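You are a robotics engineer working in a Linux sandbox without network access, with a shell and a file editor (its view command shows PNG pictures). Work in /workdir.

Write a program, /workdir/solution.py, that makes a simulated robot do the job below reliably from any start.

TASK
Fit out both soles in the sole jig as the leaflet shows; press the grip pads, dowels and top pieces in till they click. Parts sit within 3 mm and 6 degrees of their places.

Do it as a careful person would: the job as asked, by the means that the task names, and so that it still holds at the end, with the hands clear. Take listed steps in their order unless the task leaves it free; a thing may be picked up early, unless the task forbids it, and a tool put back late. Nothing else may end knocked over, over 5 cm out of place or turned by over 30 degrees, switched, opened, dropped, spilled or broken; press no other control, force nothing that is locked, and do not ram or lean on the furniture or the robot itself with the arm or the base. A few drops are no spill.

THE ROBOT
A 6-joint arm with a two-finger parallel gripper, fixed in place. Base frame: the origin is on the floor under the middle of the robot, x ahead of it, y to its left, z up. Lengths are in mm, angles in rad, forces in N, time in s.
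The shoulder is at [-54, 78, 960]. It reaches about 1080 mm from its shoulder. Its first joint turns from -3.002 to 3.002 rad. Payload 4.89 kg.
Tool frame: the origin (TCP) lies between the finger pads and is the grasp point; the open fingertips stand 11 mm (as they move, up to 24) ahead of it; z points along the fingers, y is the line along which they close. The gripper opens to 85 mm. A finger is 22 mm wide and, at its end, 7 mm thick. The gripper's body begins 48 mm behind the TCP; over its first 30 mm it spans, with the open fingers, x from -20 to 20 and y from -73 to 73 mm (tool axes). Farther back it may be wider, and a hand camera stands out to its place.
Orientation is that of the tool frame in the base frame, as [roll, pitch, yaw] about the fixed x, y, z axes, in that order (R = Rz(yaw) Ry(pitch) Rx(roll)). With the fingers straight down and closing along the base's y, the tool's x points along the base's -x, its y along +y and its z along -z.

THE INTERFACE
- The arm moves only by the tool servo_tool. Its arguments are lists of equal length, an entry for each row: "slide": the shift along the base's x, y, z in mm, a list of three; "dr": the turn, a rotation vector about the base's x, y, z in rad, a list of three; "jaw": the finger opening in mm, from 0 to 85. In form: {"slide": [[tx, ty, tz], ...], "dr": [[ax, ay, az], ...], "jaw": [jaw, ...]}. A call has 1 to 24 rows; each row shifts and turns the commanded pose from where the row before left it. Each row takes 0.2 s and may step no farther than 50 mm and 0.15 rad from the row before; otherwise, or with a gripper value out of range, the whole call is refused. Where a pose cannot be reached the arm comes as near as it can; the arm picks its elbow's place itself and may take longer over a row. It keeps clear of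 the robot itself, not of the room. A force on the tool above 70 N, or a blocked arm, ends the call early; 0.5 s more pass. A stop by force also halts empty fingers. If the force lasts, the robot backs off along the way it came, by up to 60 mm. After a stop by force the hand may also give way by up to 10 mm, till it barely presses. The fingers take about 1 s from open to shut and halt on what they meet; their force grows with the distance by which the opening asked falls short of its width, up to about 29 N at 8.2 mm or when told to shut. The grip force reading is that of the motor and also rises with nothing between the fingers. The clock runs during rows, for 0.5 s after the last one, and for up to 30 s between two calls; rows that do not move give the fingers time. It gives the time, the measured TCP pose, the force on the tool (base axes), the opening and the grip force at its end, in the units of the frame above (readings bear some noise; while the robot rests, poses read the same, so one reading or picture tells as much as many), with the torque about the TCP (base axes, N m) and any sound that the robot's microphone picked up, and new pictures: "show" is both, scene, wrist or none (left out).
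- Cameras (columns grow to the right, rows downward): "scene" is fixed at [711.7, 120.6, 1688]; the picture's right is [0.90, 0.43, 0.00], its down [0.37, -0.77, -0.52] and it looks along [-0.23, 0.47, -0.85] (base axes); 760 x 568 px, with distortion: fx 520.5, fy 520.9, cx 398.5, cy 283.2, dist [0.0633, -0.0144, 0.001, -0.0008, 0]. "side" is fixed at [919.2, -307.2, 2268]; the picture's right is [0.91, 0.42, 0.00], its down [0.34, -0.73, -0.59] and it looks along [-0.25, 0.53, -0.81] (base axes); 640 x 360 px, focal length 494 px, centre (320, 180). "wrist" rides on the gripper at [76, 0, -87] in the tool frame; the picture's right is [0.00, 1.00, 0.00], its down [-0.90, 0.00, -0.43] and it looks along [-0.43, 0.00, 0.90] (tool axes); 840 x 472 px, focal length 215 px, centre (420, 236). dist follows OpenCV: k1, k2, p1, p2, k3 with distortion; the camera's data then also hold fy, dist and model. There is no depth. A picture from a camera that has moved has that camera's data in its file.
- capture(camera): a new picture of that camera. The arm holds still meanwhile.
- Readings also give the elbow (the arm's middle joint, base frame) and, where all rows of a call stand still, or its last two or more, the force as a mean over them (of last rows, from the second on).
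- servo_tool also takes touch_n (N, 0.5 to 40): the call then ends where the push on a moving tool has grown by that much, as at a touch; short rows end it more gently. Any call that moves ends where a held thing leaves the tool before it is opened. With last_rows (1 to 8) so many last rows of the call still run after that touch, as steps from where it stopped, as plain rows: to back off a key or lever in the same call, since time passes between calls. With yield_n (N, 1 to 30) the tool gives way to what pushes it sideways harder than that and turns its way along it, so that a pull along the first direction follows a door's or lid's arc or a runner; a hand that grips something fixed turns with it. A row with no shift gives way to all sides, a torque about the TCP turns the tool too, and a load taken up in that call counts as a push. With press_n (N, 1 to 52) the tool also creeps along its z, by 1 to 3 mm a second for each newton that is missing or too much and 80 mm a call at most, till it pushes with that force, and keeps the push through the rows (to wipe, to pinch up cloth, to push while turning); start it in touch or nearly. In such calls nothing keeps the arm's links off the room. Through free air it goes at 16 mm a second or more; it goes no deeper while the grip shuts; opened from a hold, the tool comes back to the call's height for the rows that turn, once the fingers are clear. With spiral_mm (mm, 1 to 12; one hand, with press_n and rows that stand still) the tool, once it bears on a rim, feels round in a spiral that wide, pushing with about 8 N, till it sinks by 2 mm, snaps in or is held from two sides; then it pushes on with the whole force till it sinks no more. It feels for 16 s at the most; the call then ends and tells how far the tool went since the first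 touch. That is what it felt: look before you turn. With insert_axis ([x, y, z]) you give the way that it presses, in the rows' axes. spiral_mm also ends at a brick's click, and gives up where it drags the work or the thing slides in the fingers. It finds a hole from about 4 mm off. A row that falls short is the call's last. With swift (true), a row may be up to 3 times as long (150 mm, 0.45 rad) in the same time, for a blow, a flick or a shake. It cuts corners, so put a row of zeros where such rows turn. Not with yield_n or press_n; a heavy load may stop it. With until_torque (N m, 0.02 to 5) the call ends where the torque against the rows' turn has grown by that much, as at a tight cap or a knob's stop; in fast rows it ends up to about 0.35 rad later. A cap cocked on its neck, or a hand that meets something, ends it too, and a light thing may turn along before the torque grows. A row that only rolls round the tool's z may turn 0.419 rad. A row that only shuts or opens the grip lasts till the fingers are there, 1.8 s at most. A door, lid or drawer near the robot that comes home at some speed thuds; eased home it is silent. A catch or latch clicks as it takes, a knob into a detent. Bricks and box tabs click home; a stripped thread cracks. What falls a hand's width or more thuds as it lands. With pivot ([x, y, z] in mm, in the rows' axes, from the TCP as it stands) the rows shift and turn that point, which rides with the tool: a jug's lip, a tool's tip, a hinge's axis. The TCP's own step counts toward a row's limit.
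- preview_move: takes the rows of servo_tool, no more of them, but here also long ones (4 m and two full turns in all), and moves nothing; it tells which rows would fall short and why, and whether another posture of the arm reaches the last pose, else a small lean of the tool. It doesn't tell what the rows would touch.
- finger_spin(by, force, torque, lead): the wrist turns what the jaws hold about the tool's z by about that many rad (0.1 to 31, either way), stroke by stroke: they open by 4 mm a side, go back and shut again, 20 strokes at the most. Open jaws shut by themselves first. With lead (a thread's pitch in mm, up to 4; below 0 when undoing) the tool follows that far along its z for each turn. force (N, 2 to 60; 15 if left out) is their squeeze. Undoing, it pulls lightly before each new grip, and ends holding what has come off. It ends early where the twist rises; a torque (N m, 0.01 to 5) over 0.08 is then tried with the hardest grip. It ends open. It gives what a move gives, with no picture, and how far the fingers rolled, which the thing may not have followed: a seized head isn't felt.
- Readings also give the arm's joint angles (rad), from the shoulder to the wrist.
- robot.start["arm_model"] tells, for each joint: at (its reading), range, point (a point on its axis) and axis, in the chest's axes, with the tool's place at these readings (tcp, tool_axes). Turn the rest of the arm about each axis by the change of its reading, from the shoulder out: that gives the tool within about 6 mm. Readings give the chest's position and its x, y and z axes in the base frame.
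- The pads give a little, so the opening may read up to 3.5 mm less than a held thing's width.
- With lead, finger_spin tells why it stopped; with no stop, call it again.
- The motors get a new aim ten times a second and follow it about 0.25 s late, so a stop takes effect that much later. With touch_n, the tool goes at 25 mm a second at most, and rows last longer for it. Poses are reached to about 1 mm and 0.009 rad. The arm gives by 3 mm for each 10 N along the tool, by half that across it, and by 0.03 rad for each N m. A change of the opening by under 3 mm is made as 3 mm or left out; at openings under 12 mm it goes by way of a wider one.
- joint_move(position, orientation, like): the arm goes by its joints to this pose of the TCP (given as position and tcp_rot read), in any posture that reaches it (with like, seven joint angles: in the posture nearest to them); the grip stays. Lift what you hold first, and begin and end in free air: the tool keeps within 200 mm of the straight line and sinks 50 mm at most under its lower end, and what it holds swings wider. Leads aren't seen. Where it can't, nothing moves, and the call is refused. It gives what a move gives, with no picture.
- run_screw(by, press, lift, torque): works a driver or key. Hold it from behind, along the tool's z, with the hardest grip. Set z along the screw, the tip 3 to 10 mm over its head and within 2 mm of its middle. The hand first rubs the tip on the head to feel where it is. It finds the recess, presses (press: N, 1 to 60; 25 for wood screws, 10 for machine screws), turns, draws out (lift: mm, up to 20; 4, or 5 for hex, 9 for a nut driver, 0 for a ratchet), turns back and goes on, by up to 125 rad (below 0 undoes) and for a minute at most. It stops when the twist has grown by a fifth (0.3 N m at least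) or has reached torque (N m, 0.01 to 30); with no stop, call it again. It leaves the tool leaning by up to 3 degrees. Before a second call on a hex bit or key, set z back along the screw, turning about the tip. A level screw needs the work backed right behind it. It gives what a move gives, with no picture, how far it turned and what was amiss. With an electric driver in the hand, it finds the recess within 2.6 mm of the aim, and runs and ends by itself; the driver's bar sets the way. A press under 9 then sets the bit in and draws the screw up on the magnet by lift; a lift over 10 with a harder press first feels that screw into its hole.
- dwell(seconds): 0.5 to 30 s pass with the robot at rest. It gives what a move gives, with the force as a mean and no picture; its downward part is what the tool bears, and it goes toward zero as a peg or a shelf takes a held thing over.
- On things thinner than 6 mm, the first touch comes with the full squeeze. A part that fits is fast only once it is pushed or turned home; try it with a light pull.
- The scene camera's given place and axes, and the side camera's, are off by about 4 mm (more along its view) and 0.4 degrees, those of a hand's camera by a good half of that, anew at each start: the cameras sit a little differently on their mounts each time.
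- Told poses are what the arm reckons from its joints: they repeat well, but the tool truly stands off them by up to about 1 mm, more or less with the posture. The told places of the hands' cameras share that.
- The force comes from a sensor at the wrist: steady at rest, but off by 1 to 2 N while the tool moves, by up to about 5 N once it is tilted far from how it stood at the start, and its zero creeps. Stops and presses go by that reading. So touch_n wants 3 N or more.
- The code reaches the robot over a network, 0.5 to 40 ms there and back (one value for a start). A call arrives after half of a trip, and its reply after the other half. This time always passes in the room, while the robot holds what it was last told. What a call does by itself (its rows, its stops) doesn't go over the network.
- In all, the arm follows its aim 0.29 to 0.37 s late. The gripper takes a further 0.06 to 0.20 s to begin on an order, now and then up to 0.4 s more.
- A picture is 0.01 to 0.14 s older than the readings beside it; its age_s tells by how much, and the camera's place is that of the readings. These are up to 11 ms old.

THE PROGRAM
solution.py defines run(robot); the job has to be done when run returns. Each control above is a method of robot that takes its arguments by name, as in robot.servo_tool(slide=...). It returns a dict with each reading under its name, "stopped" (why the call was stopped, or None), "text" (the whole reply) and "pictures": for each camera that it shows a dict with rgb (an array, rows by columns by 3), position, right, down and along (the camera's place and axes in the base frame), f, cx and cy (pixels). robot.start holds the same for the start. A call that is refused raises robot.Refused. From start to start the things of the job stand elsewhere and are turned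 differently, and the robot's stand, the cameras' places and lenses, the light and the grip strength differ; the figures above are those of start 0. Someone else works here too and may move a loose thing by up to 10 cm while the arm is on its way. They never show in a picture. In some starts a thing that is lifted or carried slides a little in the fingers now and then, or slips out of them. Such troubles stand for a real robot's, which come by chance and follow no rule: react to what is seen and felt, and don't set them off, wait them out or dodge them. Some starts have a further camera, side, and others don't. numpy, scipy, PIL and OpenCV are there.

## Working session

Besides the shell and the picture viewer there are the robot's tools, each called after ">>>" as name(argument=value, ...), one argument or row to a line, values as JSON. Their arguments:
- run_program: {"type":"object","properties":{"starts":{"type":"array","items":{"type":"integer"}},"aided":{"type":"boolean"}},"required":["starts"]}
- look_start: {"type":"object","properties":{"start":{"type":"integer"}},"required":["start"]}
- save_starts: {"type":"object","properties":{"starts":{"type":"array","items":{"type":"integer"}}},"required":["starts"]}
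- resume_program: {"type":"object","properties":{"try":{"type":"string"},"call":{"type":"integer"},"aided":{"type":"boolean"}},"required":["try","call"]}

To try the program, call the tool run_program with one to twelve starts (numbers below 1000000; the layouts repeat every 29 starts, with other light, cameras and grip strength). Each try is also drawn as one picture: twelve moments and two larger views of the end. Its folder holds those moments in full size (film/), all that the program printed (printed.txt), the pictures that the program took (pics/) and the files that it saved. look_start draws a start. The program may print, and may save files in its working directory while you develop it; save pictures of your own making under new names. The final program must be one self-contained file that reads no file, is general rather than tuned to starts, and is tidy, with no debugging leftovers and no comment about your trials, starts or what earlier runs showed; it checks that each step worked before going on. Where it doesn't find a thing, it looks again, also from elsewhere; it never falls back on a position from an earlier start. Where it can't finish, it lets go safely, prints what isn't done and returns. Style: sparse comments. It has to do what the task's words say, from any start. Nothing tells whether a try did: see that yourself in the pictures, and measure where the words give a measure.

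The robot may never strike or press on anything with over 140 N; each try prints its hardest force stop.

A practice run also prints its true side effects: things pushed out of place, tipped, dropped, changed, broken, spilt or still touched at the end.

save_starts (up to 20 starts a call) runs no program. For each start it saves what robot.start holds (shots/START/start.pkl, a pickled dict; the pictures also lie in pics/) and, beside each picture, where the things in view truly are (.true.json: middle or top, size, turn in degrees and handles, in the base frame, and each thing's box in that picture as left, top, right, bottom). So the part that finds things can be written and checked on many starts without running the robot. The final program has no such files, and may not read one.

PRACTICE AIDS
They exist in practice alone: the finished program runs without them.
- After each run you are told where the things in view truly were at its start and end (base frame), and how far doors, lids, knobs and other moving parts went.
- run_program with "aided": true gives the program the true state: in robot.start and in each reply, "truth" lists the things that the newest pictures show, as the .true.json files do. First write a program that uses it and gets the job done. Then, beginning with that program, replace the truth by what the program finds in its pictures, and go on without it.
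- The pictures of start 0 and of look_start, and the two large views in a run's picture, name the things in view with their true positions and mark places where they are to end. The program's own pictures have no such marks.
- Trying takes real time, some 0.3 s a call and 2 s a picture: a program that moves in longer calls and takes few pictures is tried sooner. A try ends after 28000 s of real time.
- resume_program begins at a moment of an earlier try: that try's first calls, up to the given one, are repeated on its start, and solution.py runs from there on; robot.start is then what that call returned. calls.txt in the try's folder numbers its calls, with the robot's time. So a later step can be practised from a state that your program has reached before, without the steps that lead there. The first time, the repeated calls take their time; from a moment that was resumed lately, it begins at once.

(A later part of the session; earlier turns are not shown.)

>>> run_program(
  starts=[89,90,91,92,93,94,95,96,97,98,99,100],
  aided=false,
)

```text
start 89: the program ran to its end; ended at 452 s after 338 calls; force stops 0; side effects: none; picture: runs/049_start89/film.png
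truly, at the start (base frame, mm): left sole middle [214.0, 827.0, 767.0], turned 41.0 degrees; dark heel lift middle [660.0, 395.0, 763.0], turned 46.0 degrees; pale heel lift middle [537.0, 399.0, 763.0], turned 46.0 degrees; tan heel lift middle [717.0, 454.0, 763.0], turned 46.0 degrees; right sole middle [136.0, 916.0, 767.0], turned 41.0 degrees; dark heel lift middle [651.0, 518.0, 763.0], turned 46.0 degrees; pale heel lift middle [727.0, 331.0, 763.0], turned 46.0 degrees; tan heel lift middle [604.0, 335.0, 763.0], turned 46.0 degrees; heel dowel middle [757.0, 390.0, 763.0], turned -44.0 degrees; heel dowel middle [783.0, 417.0, 763.0], turned -44.0 degrees; rubber top piece middle [670.0, 272.0, 764.0], turned 46.0 degrees; grip pad middle [732.0, 556.0, 760.0], turned -44.0 degrees; heel dowel middle [784.0, 363.0, 763.0], turned -44.0 degrees; heel dowel middle [810.0, 391.0, 763.0], turned -44.0 degrees; rubber top piece middle [594.0, 458.0, 764.0], turned 46.0 degrees; grip pad middle [819.0, 473.0, 760.0], turned -44.0 degrees
truly, at the end (base frame, mm): left sole middle [396.0, 708.0, 767.0], turned 45.0 degrees; dark heel lift middle [334.0, 643.0, 775.0], turned 45.0 degrees; pale heel lift middle [424.0, 553.0, 781.0], turned 45.0 degrees; tan heel lift middle [333.0, 643.0, 787.0], turned 45.0 degrees; right sole middle [489.0, 615.0, 767.0], turned 45.0 degrees; dark heel lift middle [425.0, 552.0, 775.0], turned 45.0 degrees; pale heel lift middle [333.0, 643.0, 781.0], turned 45.0 degrees; tan heel lift middle [424.0, 552.0, 787.0], turned 45.0 degrees; rubber top piece middle [424.0, 552.0, 795.0], turned 45.0 degrees; grip pad middle [435.0, 748.0, 772.0], turned 44.0 degrees; rubber top piece middle [333.0, 643.0, 795.0], turned 44.0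 degrees; grip pad middle [529.0, 654.0, 772.0], turned 45.0 degrees; leaflet middle [596.0, 898.0, 873.0], turned -50.0 degrees; heel parts board middle [690.0, 425.0, 750.0], turned -44.0 degrees

start 90: the program ran to its end; ended at 464 s after 320 calls; force stops 0; side effects: none; picture: runs/049_start90/film.png
truly, at the start (base frame, mm): left sole middle [133.0, 764.0, 767.0], turned 45.0 degrees; dark heel lift middle [558.0, 379.0, 763.0], turned 49.0 degrees; pale heel lift middle [435.0, 378.0, 763.0], turned 49.0 degrees; tan heel lift middle [612.0, 441.0, 763.0], turned 49.0 degrees; right sole middle [49.0, 847.0, 767.0], turned 45.0 degrees; dark heel lift middle [543.0, 501.0, 763.0], turned 49.0 degrees; pale heel lift middle [627.0, 318.0, 763.0], turned 49.0 degrees; tan heel lift middle [504.0, 317.0, 763.0], turned 49.0 degrees; heel dowel middle [654.0, 378.0, 763.0], turned -41.0 degrees; heel dowel middle [679.0, 407.0, 763.0], turned -41.0 degrees; rubber top piece middle [574.0, 257.0, 764.0], turned 49.0 degrees; grip pad middle [622.0, 543.0, 760.0], turned -41.0 degrees; heel dowel middle [683.0, 353.0, 763.0], turned -41.0 degrees; heel dowel middle [708.0, 382.0, 763.0], turned -41.0 degrees; rubber top piece middle [489.0, 439.0, 764.0], turned 49.0 degrees; grip pad middle [712.0, 465.0, 760.0], turned -41.0 degrees
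truly, at the end (base frame, mm): left sole middle [326.0, 709.0, 767.0], turned 45.0 degrees; dark heel lift middle [355.0, 552.0, 775.0], turned 45.0 degrees; pale heel lift middle [355.0, 552.0, 781.0], turned 46.0 degrees; tan heel lift middle [354.0, 552.0, 787.0], turned 45.0 degrees; right sole middle [419.0, 615.0, 767.0], turned 45.0 degrees; dark heel lift middle [263.0, 644.0, 775.0], turned 45.0 degrees; pale heel lift middle [263.0, 643.0, 781.0], turned 45.0 degrees; tan heel lift middle [263.0, 644.0, 787.0], turned 45.0 degrees; rubber top piece middle [354.0, 552.0, 795.0], turned 45.0 degrees; grip pad middle [459.0, 654.0, 772.0], turned 45.0 degrees; rubber top piece middle [263.0, 643.0, 795.0], turned 45.0 degrees; grip pad middle [364.0, 748.0, 772.0], turned 46.0 degrees; leaflet middle [511.0, 924.0, 873.0], turned -46.0 degrees; heel parts board middle [586.0, 411.0, 750.0], turned -41.0 degrees

start 91: the program ran to its end; ended at 548 s after 395 calls; force stops 0; side effects: none; picture: runs/049_start91/film.png
truly, at the start (base frame, mm): left sole middle [204.0, 802.0, 767.0], turned 42.0 degrees; dark heel lift middle [541.0, 319.0, 763.0], turned 47.0 degrees; pale heel lift middle [418.0, 322.0, 763.0], turned 47.0 degrees; tan heel lift middle [597.0, 378.0, 763.0], turned 47.0 degrees; right sole middle [125.0, 889.0, 767.0], turned 42.0 degrees; dark heel lift middle [530.0, 442.0, 763.0], turned 47.0 degrees; pale heel lift middle [608.0, 255.0, 763.0], turned 47.0 degrees; tan heel lift middle [484.0, 259.0, 763.0], turned 47.0 degrees; heel dowel middle [637.0, 314.0, 763.0], turned -43.0 degrees; heel dowel middle [663.0, 342.0, 763.0], turned -43.0 degrees; rubber top piece middle [551.0, 196.0, 764.0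], turned 47.0 degrees; grip pad middle [611.0, 481.0, 760.0], turned -43.0 degrees; heel dowel middle [665.0, 288.0, 763.0], turned -43.0 degrees; heel dowel middle [691.0, 316.0, 763.0], turned -43.0 degrees; rubber top piece middle [474.0, 382.0, 764.0], turned 47.0 degrees; grip pad middle [699.0, 398.0, 760.0], turned -43.0 degrees
truly, at the end (base frame, mm): left sole middle [325.0, 638.0, 767.0], turned 45.0 degrees; dark heel lift middle [355.0, 481.0, 775.0], turned 45.0 degrees; pale heel lift middle [262.0, 573.0, 781.0], turned 45.0 degrees; tan heel lift middle [355.0, 481.0, 787.0], turned 45.0 degrees; right sole middle [419.0, 544.0, 767.0], turned 45.0 degrees; dark heel lift middle [262.0, 573.0, 775.0], turned 45.0 degrees; pale heel lift middle [354.0, 481.0, 781.0], turned 45.0 degrees; tan heel lift middle [262.0, 573.0, 787.0], turned 46.0 degrees; rubber top piece middle [262.0, 573.0, 795.0], turned 45.0 degrees; grip pad middle [459.0, 583.0, 772.0], turned 45.0 degrees; rubber top piece middle [354.0, 481.0, 795.0], turned 45.0 degrees; grip pad middle [364.0, 678.0, 772.0], turned 45.0 degrees; leaflet middle [494.0, 870.0, 873.0], turned -47.0 degrees; heel parts board middle [570.0, 350.0, 750.0], turned -43.0 degrees
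dowel on the left sole: stopped in row 10: the held thing left the tool; trying again
dowel on the right sole: it has to be laid in the open first; trying again

start 92: the program ran to its end; ended at 451 s after 330 calls; force stops 0; side effects: none; picture: runs/049_start92/film.png
truly, at the start (base frame, mm): left sole middle [265.0, 807.0, 767.0], turned 37.0 degrees; dark heel lift middle [643.0, 446.0, 763.0], turned 38.0 degrees; pale heel lift middle [522.0, 468.0, 763.0], turned 38.0 degrees; tan heel lift middle [708.0, 496.0, 763.0], turned 38.0 degrees; right sole middle [195.0, 901.0, 767.0], turned 37.0 degrees; dark heel lift middle [652.0, 569.0, 763.0], turned 38.0 degrees; pale heel lift middle [700.0, 373.0, 763.0], turned 38.0 degrees; tan heel lift middle [579.0, 396.0, 763.0], turned 38.0 degrees; heel dowel middle [738.0, 427.0, 763.0], turned -52.0 degrees; heel dowel middle [768.0, 450.0, 763.0], turned -52.0 degrees; rubber top piece middle [635.0, 323.0, 764.0], turned 38.0 degrees; grip pad middle [738.0, 595.0, 760.0], turned -52.0 degrees; heel dowel middle [761.0, 397.0, 763.0], turned -52.0 degrees; heel dowel middle [791.0, 420.0, 763.0], turned -52.0 degrees; rubber top piece middle [587.0, 519.0, 764.0], turned 38.0 degrees; grip pad middle [811.0, 500.0, 760.0], turned -52.0 degrees
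truly, at the end (base frame, mm): left sole middle [432.0, 746.0, 767.0], turned 45.0 degrees; dark heel lift middle [369.0, 681.0, 775.0], turned 45.0 degrees; pale heel lift middle [369.0, 680.0, 781.0], turned 45.0 degrees; tan heel lift middle [460.0, 587.0, 787.0], turned 46.0 degrees; right sole middle [525.0, 651.0, 767.0], turned 45.0 degrees; dark heel lift middle [460.0, 587.0, 775.0], turned 45.0 degrees; pale heel lift middle [460.0, 587.0, 781.0], turned 46.0 degrees; tan heel lift middle [368.0, 681.0, 787.0], turned 45.0 degrees; rubber top piece middle [369.0, 681.0, 795.0], turned 44.0 degrees; grip pad middle [471.0, 785.0, 772.0], turned 45.0 degrees; heel dowel middle [359.0, 672.0, 779.0], turned -52.0 degrees; rubber top piece middle [460.0, 587.0, 795.0], turned 46.0 degrees; grip pad middle [564.0, 690.0, 772.0], turned 46.0 degrees; leaflet middle [646.0, 931.0, 873.0], turned -49.0 degrees; heel parts board middle [677.0, 472.0, 750.0], turned -52.0 degrees; sole rest middle [228.0, 853.0, 751.0], turned -53.0 degrees

start 93: the program ran to its end; ended at 499 s after 362 calls; force stops 0; side effects: none; picture: runs/049_start93/film.png
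truly, at the start (base frame, mm): left sole middle [133.0, 818.0, 767.0], turned 57.0 degrees; dark heel lift middle [571.0, 375.0, 763.0], turned 49.0 degrees; pale heel lift middle [448.0, 373.0, 763.0], turned 49.0 degrees; tan heel lift middle [624.0, 436.0, 763.0], turned 49.0 degrees; right sole middle [34.0, 882.0, 767.0], turned 57.0 degrees; dark heel lift middle [555.0, 497.0, 763.0], turned 49.0 degrees; pale heel lift middle [640.0, 314.0, 763.0], turned 49.0 degrees; tan heel lift middle [517.0, 313.0, 763.0], turned 49.0 degrees; heel dowel middle [667.0, 374.0, 763.0], turned -41.0 degrees; heel dowel middle [692.0, 403.0, 763.0], turned -41.0 degrees; rubber top piece middle [587.0, 252.0, 764.0], turned 49.0 degrees; grip pad middle [634.0, 539.0, 760.0], turned -41.0 degrees; heel dowel middle [696.0, 349.0, 763.0], turned -41.0 degrees; heel dowel middle [721.0, 378.0, 763.0], turned -41.0 degrees; rubber top piece middle [501.0, 435.0, 764.0], turned 49.0 degrees; grip pad middle [725.0, 461.0, 760.0], turned -41.0 degrees
truly, at the end (base frame, mm): left sole middle [325.0, 709.0, 767.0], turned 45.0 degrees; dark heel lift middle [355.0, 552.0, 775.0], turned 46.0 degrees; pale heel lift middle [263.0, 644.0, 781.0], turned 45.0 degrees; tan heel lift middle [355.0, 552.0, 787.0], turned 46.0 degrees; right sole middle [419.0, 615.0, 767.0], turned 45.0 degrees; dark heel lift middle [263.0, 644.0, 775.0], turned 45.0 degrees; pale heel lift middle [355.0, 552.0, 781.0], turned 45.0 degrees; tan heel lift middle [263.0, 644.0, 787.0], turned 45.0 degrees; rubber top piece middle [355.0, 552.0, 795.0], turned 46.0 degrees; grip pad middle [364.0, 749.0, 772.0], turned 46.0 degrees; rubber top piece middle [262.0, 644.0, 795.0], turned 44.0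 degrees; grip pad middle [459.0, 654.0, 772.0], turned 47.0 degrees; leaflet middle [559.0, 864.0, 873.0], turned -43.0 degrees; heel parts board middle [599.0, 407.0, 750.0], turned -41.0 degrees
tan lift on the left sole: stopped in row 6: the held thing left the tool; trying again

start 94: the program ran to its end; ended at 460 s after 321 calls; force stops 0; side effects: none; picture: runs/049_start94/film.png
truly, at the start (base frame, mm): left sole middle [110.0, 893.0, 767.0], turned 53.0 degrees; dark heel lift middle [472.0, 433.0, 763.0], turned 45.0 degrees; pale heel lift middle [349.0, 441.0, 763.0], turned 45.0 degrees; tan heel lift middle [530.0, 491.0, 763.0], turned 45.0 degrees; right sole middle [16.0, 964.0, 767.0], turned 53.0 degrees; dark heel lift middle [465.0, 556.0, 763.0], turned 45.0 degrees; pale heel lift middle [537.0, 368.0, 763.0], turned 45.0 degrees; tan heel lift middle [414.0, 375.0, 763.0], turned 45.0 degrees; heel dowel middle [568.0, 426.0, 763.0], turned -45.0 degrees; heel dowel middle [595.0, 453.0, 763.0], turned -45.0 degrees; rubber top piece middle [479.0, 310.0, 764.0], turned 45.0 degrees; grip pad middle [547.0, 593.0, 760.0], turned -45.0 degrees; heel dowel middle [595.0, 399.0, 763.0], turned -45.0 degrees; heel dowel middle [622.0, 426.0, 763.0], turned -45.0 degrees; rubber top piece middle [407.0, 499.0, 764.0], turned 45.0 degrees; grip pad middle [632.0, 508.0, 760.0], turned -45.0 degrees
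truly, at the end (base frame, mm): left sole middle [255.0, 779.0, 767.0], turned 46.0 degrees; dark heel lift middle [193.0, 714.0, 775.0], turned 46.0 degrees; pale heel lift middle [192.0, 713.0, 781.0], turned 46.0 degrees; tan heel lift middle [284.0, 623.0, 787.0], turned 44.0 degrees; right sole middle [349.0, 686.0, 767.0], turned 45.0 degrees; dark heel lift middle [284.0, 623.0, 775.0], turned 44.0 degrees; pale heel lift middle [284.0, 623.0, 781.0], turned 45.0 degrees; tan heel lift middle [193.0, 714.0, 787.0], turned 46.0 degrees; rubber top piece middle [192.0, 714.0, 795.0], turned 45.0 degrees; grip pad middle [293.0, 819.0, 772.0], turned 46.0 degrees; rubber top piece middle [283.0, 623.0, 795.0], turned 45.0 degrees; grip pad middle [388.0, 725.0, 772.0], turned 45.0 degrees; leaflet middle [484.0, 1006.0, 873.0], turned -44.0 degrees; heel parts board middle [502.0, 463.0, 750.0], turned -45.0 degrees; sole rest middle [62.0, 926.0, 751.0], turned -37.0 degrees

start 95: the program ran to its end; ended at 448 s after 316 calls; force stops 0; side effects: none; picture: runs/049_start95/film.png
truly, at the start (base frame, mm): left sole middle [292.0, 784.0, 767.0], turned 61.0 degrees; dark heel lift middle [680.0, 359.0, 763.0], turned 50.0 degrees; pale heel lift middle [557.0, 355.0, 763.0], turned 50.0 degrees; tan heel lift middle [733.0, 422.0, 763.0], turned 50.0 degrees; right sole middle [188.0, 841.0, 767.0], turned 61.0 degrees; dark heel lift middle [662.0, 481.0, 763.0], turned 50.0 degrees; pale heel lift middle [751.0, 300.0, 763.0], turned 50.0 degrees; tan heel lift middle [628.0, 296.0, 763.0], turned 50.0 degrees; heel dowel middle [777.0, 361.0, 763.0], turned -40.0 degrees; heel dowel middle [801.0, 390.0, 763.0], turned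 -40.0 degrees; rubber top piece middle [699.0, 237.0, 764.0], turned 50.0 degrees; grip pad middle [740.0, 525.0, 760.0], turned -40.0 degrees; heel dowel middle [806.0, 337.0, 763.0], turned -40.0 degrees; heel dowel middle [830.0, 366.0, 763.0], turned -40.0 degrees; rubber top piece middle [610.0, 418.0, 764.0], turned 50.0 degrees; grip pad middle [832.0, 448.0, 760.0], turned -40.0 degrees
truly, at the end (base frame, mm): left sole middle [432.0, 674.0, 767.0], turned 45.0 degrees; dark heel lift middle [459.0, 517.0, 775.0], turned 45.0 degrees; pale heel lift middle [369.0, 609.0, 781.0], turned 45.0 degrees; tan heel lift middle [459.0, 517.0, 787.0], turned 45.0 degrees; right sole middle [525.0, 580.0, 767.0], turned 45.0 degrees; dark heel lift middle [369.0, 609.0, 775.0], turned 45.0 degrees; pale heel lift middle [460.0, 517.0, 781.0], turned 45.0 degrees; tan heel lift middle [369.0, 609.0, 787.0], turned 45.0 degrees; rubber top piece middle [459.0, 517.0, 795.0], turned 45.0 degrees; grip pad middle [565.0, 618.0, 772.0], turned 44.0 degrees; rubber top piece middle [369.0, 609.0, 795.0], turned 45.0 degrees; grip pad middle [471.0, 714.0, 772.0], turned 45.0 degrees; leaflet middle [601.0, 899.0, 873.0], turned -46.0 degrees; heel parts board middle [707.0, 392.0, 750.0], turned -40.0 degrees; sole rest middle [239.0, 810.0, 751.0], turned -29.0 degrees

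start 96: the program ran to its end; ended at 427 s after 314 calls; force stops 0; side effects: none; picture: runs/049_start96/film.png
truly, at the start (base frame, mm): left sole middle [232.0, 845.0, 767.0], turned 63.0 degrees; dark heel lift middle [585.0, 366.0, 763.0], turned 51.0 degrees; pale heel lift middle [462.0, 360.0, 763.0], turned 51.0 degrees; tan heel lift middle [637.0, 430.0, 763.0], turned 51.0 degrees; right sole middle [127.0, 898.0, 767.0], turned 63.0 degrees; dark heel lift middle [565.0, 488.0, 763.0], turned 51.0 degrees; pale heel lift middle [657.0, 308.0, 763.0], turned 51.0 degrees; tan heel lift middle [534.0, 302.0, 763.0], turned 51.0 degrees; heel dowel middle [682.0, 369.0, 763.0], turned -39.0 degrees; heel dowel middle [706.0, 399.0, 763.0], turned -39.0 degrees; rubber top piece middle [605.0, 244.0, 764.0], turned 51.0 degrees; grip pad middle [643.0, 533.0, 760.0], turned -39.0 degrees; heel dowel middle [711.0, 345.0, 763.0], turned -39.0 degrees; heel dowel middle [735.0, 375.0, 763.0], turned -39.0 degrees; rubber top piece middle [514.0, 424.0, 764.0], turned 51.0 degrees; grip pad middle [736.0, 457.0, 760.0], turned -39.0 degrees
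truly, at the end (base frame, mm): left sole middle [361.0, 673.0, 767.0], turned 45.0 degrees; dark heel lift middle [299.0, 608.0, 775.0], turned 45.0 degrees; pale heel lift middle [390.0, 516.0, 781.0], turned 46.0 degrees; tan heel lift middle [390.0, 517.0, 787.0], turned 46.0 degrees; right sole middle [454.0, 580.0, 767.0], turned 46.0 degrees; dark heel lift middle [390.0, 517.0, 775.0], turned 45.0 degrees; pale heel lift middle [298.0, 608.0, 781.0], turned 45.0 degrees; tan heel lift middle [298.0, 608.0, 787.0], turned 45.0 degrees; rubber top piece middle [298.0, 608.0, 795.0], turned 46.0 degrees; grip pad middle [494.0, 619.0, 772.0], turned 47.0 degrees; rubber top piece middle [390.0, 516.0, 795.0], turned 46.0 degrees; grip pad middle [399.0, 713.0, 772.0], turned 46.0 degrees; leaflet middle [673.0, 818.0, 873.0], turned -46.0 degrees; heel parts board middle [612.0, 399.0, 750.0], turned -39.0 degrees

start 97: the program ran to its end; ended at 460 s after 331 calls; force stops 0; side effects: none; picture: runs/049_start97/film.png
truly, at the start (base frame, mm): left sole middle [252.0, 817.0, 767.0], turned 49.0 degrees; dark heel lift middle [587.0, 359.0, 763.0], turned 49.0 degrees; pale heel lift middle [464.0, 356.0, 763.0], turned 49.0 degrees; tan heel lift middle [641.0, 421.0, 763.0], turned 49.0 degrees; right sole middle [163.0, 894.0, 767.0], turned 49.0 degrees; dark heel lift middle [571.0, 481.0, 763.0], turned 49.0 degrees; pale heel lift middle [657.0, 298.0, 763.0], turned 49.0 degrees; tan heel lift middle [534.0, 296.0, 763.0], turned 49.0 degrees; heel dowel middle [683.0, 359.0, 763.0], turned -41.0 degrees; heel dowel middle [708.0, 387.0, 763.0], turned -41.0 degrees; rubber top piece middle [603.0, 236.0, 764.0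], turned 49.0 degrees; grip pad middle [650.0, 523.0, 760.0], turned -41.0 degrees; heel dowel middle [712.0, 334.0, 763.0], turned -41.0 degrees; heel dowel middle [737.0, 363.0, 763.0], turned -41.0 degrees; rubber top piece middle [517.0, 419.0, 764.0], turned 49.0 degrees; grip pad middle [741.0, 445.0, 760.0], turned -41.0 degrees
truly, at the end (base frame, mm): left sole middle [360.0, 673.0, 767.0], turned 45.0 degrees; dark heel lift middle [388.0, 517.0, 775.0], turned 45.0 degrees; pale heel lift middle [296.0, 609.0, 781.0], turned 45.0 degrees; tan heel lift middle [389.0, 517.0, 787.0], turned 45.0 degrees; right sole middle [454.0, 580.0, 767.0], turned 45.0 degrees; dark heel lift middle [296.0, 609.0, 775.0], turned 45.0 degrees; pale heel lift middle [389.0, 517.0, 781.0], turned 45.0 degrees; tan heel lift middle [297.0, 609.0, 787.0], turned 45.0 degrees; rubber top piece middle [389.0, 517.0, 795.0], turned 45.0 degrees; grip pad middle [494.0, 619.0, 772.0], turned 45.0 degrees; rubber top piece middle [297.0, 609.0, 795.0], turned 44.0 degrees; grip pad middle [399.0, 713.0, 772.0], turned 45.0 degrees; leaflet middle [685.0, 811.0, 873.0], turned -51.0 degrees; heel parts board middle [615.0, 391.0, 750.0], turned -41.0 degrees; sole rest middle [206.0, 854.0, 751.0], turned -41.0 degrees

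start 98: the program ran to its end; ended at 459 s after 330 calls; force stops 0; side effects: none; picture: runs/049_start98/film.png
truly, at the start (base frame, mm): left sole middle [89.0, 785.0, 767.0], turned 55.0 degrees; dark heel lift middle [457.0, 404.0, 763.0], turned 43.0 degrees; pale heel lift middle [334.0, 416.0, 763.0], turned 43.0 degrees; tan heel lift middle [517.0, 460.0, 763.0], turned 43.0 degrees; right sole middle [-8.0, 852.0, 767.0], turned 55.0 degrees; dark heel lift middle [455.0, 527.0, 763.0], turned 43.0 degrees; pale heel lift middle [519.0, 336.0, 763.0], turned 43.0 degrees; tan heel lift middle [396.0, 349.0, 763.0], turned 43.0 degrees; heel dowel middle [553.0, 393.0, 763.0], turned -47.0 degrees; heel dowel middle [581.0, 419.0, 763.0], turned -47.0 degrees; rubber top piece middle [459.0, 281.0, 764.0], turned 43.0 degrees; grip pad middle [538.0, 561.0, 760.0], turned -47.0 degrees; heel dowel middle [578.0, 365.0, 763.0], turned -47.0 degrees; heel dowel middle [606.0, 391.0, 763.0], turned -47.0 degrees; rubber top piece middle [395.0, 472.0, 764.0], turned 43.0 degrees; grip pad middle [620.0, 472.0, 760.0], turned -47.0 degrees
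truly, at the end (base frame, mm): left sole middle [254.0, 709.0, 767.0], turned 45.0 degrees; dark heel lift middle [191.0, 645.0, 775.0], turned 45.0 degrees; pale heel lift middle [283.0, 552.0, 781.0], turned 45.0 degrees; tan heel lift middle [191.0, 644.0, 787.0], turned 45.0 degrees; right sole middle [348.0, 615.0, 767.0], turned 45.0 degrees; dark heel lift middle [283.0, 553.0, 775.0], turned 45.0 degrees; pale heel lift middle [190.0, 644.0, 781.0], turned 45.0 degrees; tan heel lift middle [283.0, 553.0, 787.0], turned 45.0 degrees; heel dowel middle [200.0, 654.0, 779.0], turned -48.0 degrees; heel dowel middle [273.0, 543.0, 779.0], turned -47.0 degrees; rubber top piece middle [191.0, 645.0, 795.0], turned 45.0 degrees; grip pad middle [388.0, 654.0, 772.0], turned 46.0 degrees; heel dowel middle [181.0, 635.0, 779.0], turned -48.0 degrees; heel dowel middle [292.0, 561.0, 779.0], turned -50.0 degrees; rubber top piece middle [283.0, 552.0, 795.0], turned 45.0 degrees; grip pad middle [293.0, 748.0, 772.0], turned 45.0 degrees

start 99: the program ran to its end; ended at 443 s after 331 calls; force stops 0; side effects: none; picture: runs/049_start99/film.png
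truly, at the start (base frame, mm): left sole middle [208.0, 883.0, 767.0], turned 49.0 degrees; dark heel lift middle [540.0, 392.0, 763.0], turned 48.0 degrees; pale heel lift middle [417.0, 392.0, 763.0], turned 48.0 degrees; tan heel lift middle [594.0, 453.0, 763.0], turned 48.0 degrees; right sole middle [119.0, 960.0, 767.0], turned 49.0 degrees; dark heel lift middle [526.0, 515.0, 763.0], turned 48.0 degrees; pale heel lift middle [609.0, 331.0, 763.0], turned 48.0 degrees; tan heel lift middle [486.0, 331.0, 763.0], turned 48.0 degrees; heel dowel middle [636.0, 391.0, 763.0], turned -42.0 degrees; heel dowel middle [662.0, 419.0, 763.0], turned -42.0 degrees; rubber top piece middle [555.0, 270.0, 764.0], turned 48.0 degrees; grip pad middle [605.0, 556.0, 760.0], turned -42.0 degrees; heel dowel middle [665.0, 366.0, 763.0], turned -42.0 degrees; heel dowel middle [690.0, 394.0, 763.0], turned -42.0 degrees; rubber top piece middle [471.0, 453.0, 764.0], turned 48.0 degrees; grip pad middle [695.0, 477.0, 760.0], turned -42.0 degrees
truly, at the end (base frame, mm): left sole middle [325.0, 709.0, 767.0], turned 45.0 degrees; dark heel lift middle [354.0, 552.0, 775.0], turned 45.0 degrees; pale heel lift middle [261.0, 644.0, 781.0], turned 45.0 degrees; tan heel lift middle [355.0, 551.0, 787.0], turned 45.0 degrees; right sole middle [419.0, 615.0, 767.0], turned 45.0 degrees; dark heel lift middle [262.0, 644.0, 775.0], turned 45.0 degrees; pale heel lift middle [355.0, 552.0, 781.0], turned 45.0 degrees; tan heel lift middle [262.0, 644.0, 787.0], turned 45.0 degrees; rubber top piece middle [262.0, 644.0, 795.0], turned 45.0 degrees; grip pad middle [364.0, 749.0, 772.0], turned 45.0 degrees; rubber top piece middle [354.0, 552.0, 795.0], turned 46.0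 degrees; grip pad middle [458.0, 654.0, 772.0], turned 46.0 degrees; leaflet middle [587.0, 886.0, 873.0], turned -41.0 degrees; heel parts board middle [568.0, 424.0, 750.0], turned -42.0 degrees

start 100: the program ran to its end; ended at 463 s after 326 calls; force stops 0; side effects: none; picture: runs/049_start100/film.png
truly, at the start (base frame, mm): left sole middle [224.0, 901.0, 767.0], turned 47.0 degrees; dark heel lift middle [588.0, 411.0, 763.0], turned 45.0 degrees; pale heel lift middle [465.0, 419.0, 763.0], turned 45.0 degrees; tan heel lift middle [647.0, 469.0, 763.0], turned 45.0 degrees; right sole middle [138.0, 982.0, 767.0], turned 47.0 degrees; dark heel lift middle [582.0, 534.0, 763.0], turned 45.0 degrees; pale heel lift middle [653.0, 346.0, 763.0], turned 45.0 degrees; tan heel lift middle [530.0, 354.0, 763.0], turned 45.0 degrees; heel dowel middle [684.0, 404.0, 763.0], turned -45.0 degrees; heel dowel middle [711.0, 431.0, 763.0], turned -45.0 degrees; rubber top piece middle [595.0, 288.0, 764.0], turned 45.0 degrees; grip pad middle [664.0, 571.0, 760.0], turned -45.0 degrees; heel dowel middle [711.0, 377.0, 763.0], turned -45.0 degrees; heel dowel middle [738.0, 403.0, 763.0], turned -45.0 degrees; rubber top piece middle [524.0, 477.0, 764.0], turned 45.0 degrees; grip pad middle [748.0, 485.0, 760.0], turned -45.0 degrees
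truly, at the end (base frame, mm): left sole middle [361.0, 744.0, 767.0], turned 45.0 degrees; dark heel lift middle [389.0, 587.0, 775.0], turned 46.0 degrees; pale heel lift middle [298.0, 679.0, 781.0], turned 45.0 degrees; tan heel lift middle [390.0, 587.0, 787.0], turned 45.0 degrees; right sole middle [454.0, 651.0, 767.0], turned 45.0 degrees; dark heel lift middle [298.0, 679.0, 775.0], turned 46.0 degrees; pale heel lift middle [390.0, 587.0, 781.0], turned 45.0 degrees; tan heel lift middle [298.0, 679.0, 787.0], turned 45.0 degrees; rubber top piece middle [298.0, 679.0, 795.0], turned 44.0 degrees; grip pad middle [399.0, 784.0, 772.0], turned 46.0 degrees; rubber top piece middle [390.0, 587.0, 795.0], turned 45.0 degrees; grip pad middle [494.0, 690.0, 772.0], turned 45.0 degrees; leaflet middle [653.0, 897.0, 873.0], turned -53.0 degrees; heel parts board middle [618.0, 441.0, 750.0], turned -45.0 degrees
```

View /workdir/runs/049_start91/film.png

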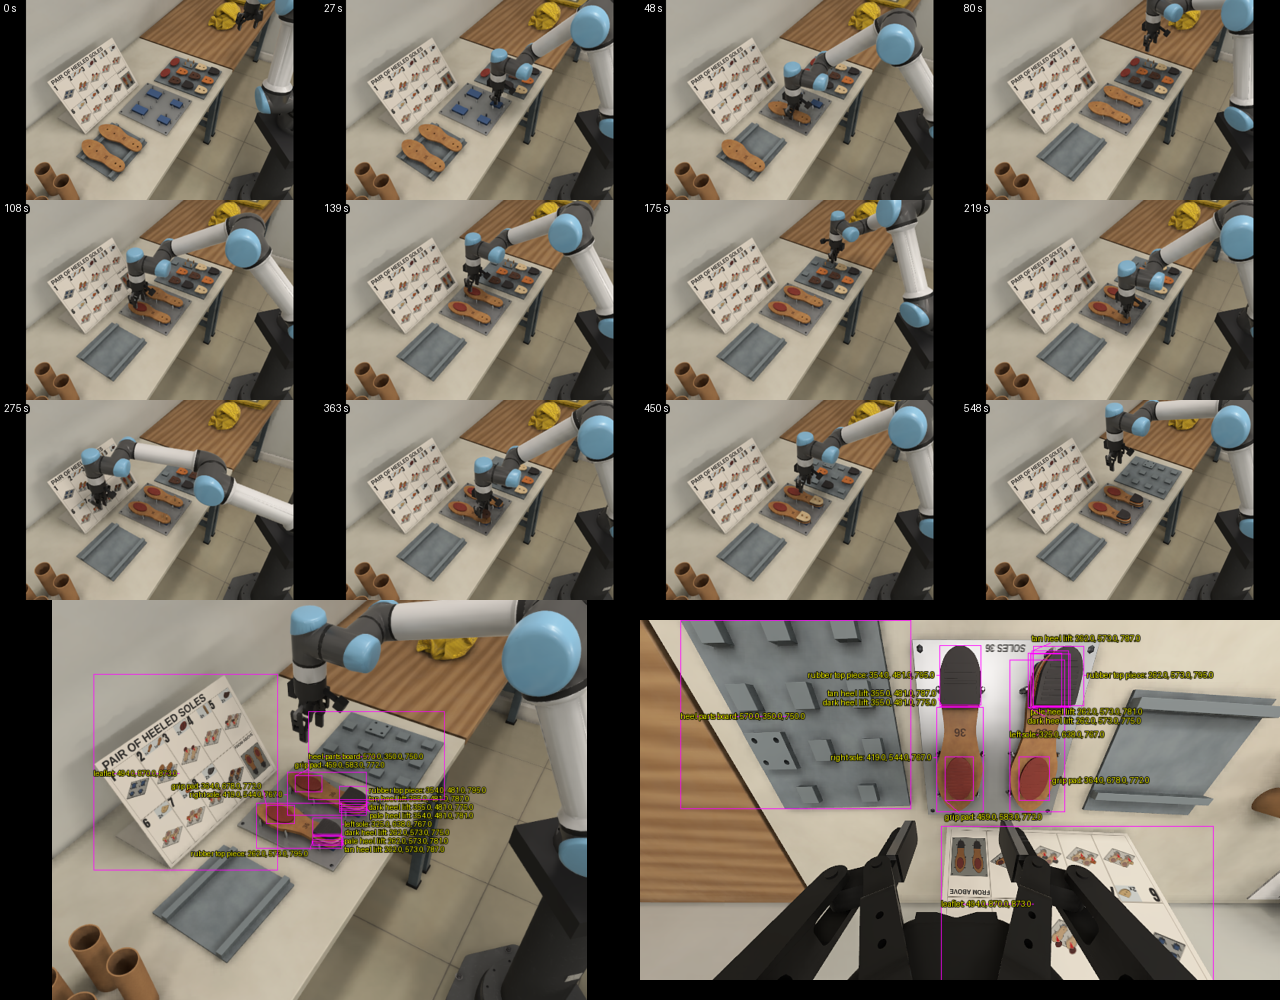

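```bash
cd /workdir; cmp solution.py runs/049_start91/solution.py && echo same; cat runs/049_*/printed.txt; grep -n "#" solution.py | cut -c1-150
```

```text
same
dowel on the left sole: stopped in row 10: the held thing left the tool; trying again
dowel on the right sole: it has to be laid in the open first; trying again
tan lift on the left sole: stopped in row 6: the held thing left the tool; trying again
36:# ---------------------------------------------------------------- geometry
103:# ---------------------------------------------------------------- the parts
224:LEAFLET_X = 195  # from here on behind the jig's middle, what looks like a part is a picture of one
254:# ---------------------------------------------------------------- vision
513:# ---------------------------------------------------------------- the arm
621:        if abs(a - b) > 2:  # keep the last joint off its stops
672:# ---------------------------------------------------------------- the leaflet
679:        self.stored, self.entry = stored, entry  # as laid out; when it first meets its seat
681:        self.entered = 4.2 if shape in (PAD, DOWEL) else 2.4  # nearer to its seat than this, it has gone in
682:        self.depth, self.grips = depth, grips  # fingertips under its top; (x, turn) of its grips
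701:# ---------------------------------------------------------------- grasp planning
778:# ---------------------------------------------------------------- the job
783:SLANT = 0.75  # the hand's lean when it takes a dowel that lies down
784:FLIP_FROM, FLIP_TO = -1.13, 0.8  # its leans when it takes a part that lies face down, and sets it down
785:FLIP_TURN = -2.1  # its heading in the jig's frame, where there is room for the first of these
794:        self.level = BENCH_Z + 32  # top of a sole in the jig
799:    # ------------------------------------------------------------ looking
822:    # ------------------------------------------------------------ the jig
889:    # ------------------------------------------------------------ finding a part
1068:    # ------------------------------------------------------------ picking
1192:    # ------------------------------------------------------------ fitting
1237:        if look_again and not step.is_sole:  # the sole may have been nudged
1241:        aside = -self.jig[:3, 1] * step.side * NEST_Y * step.is_dowel  # a dowel doesn't show against its sole
1279:            if step.is_dowel or touched > step.rim + 1:  # the touch tells its height better than the picture
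1370:            y = -35 * (pitch == FLIP_TO)  # a part that is tipped over falls towards the hand
1407:                if isinstance(trouble, Awkward) and trouble.pitch == -SLANT:  # next, the dowel's other end
```

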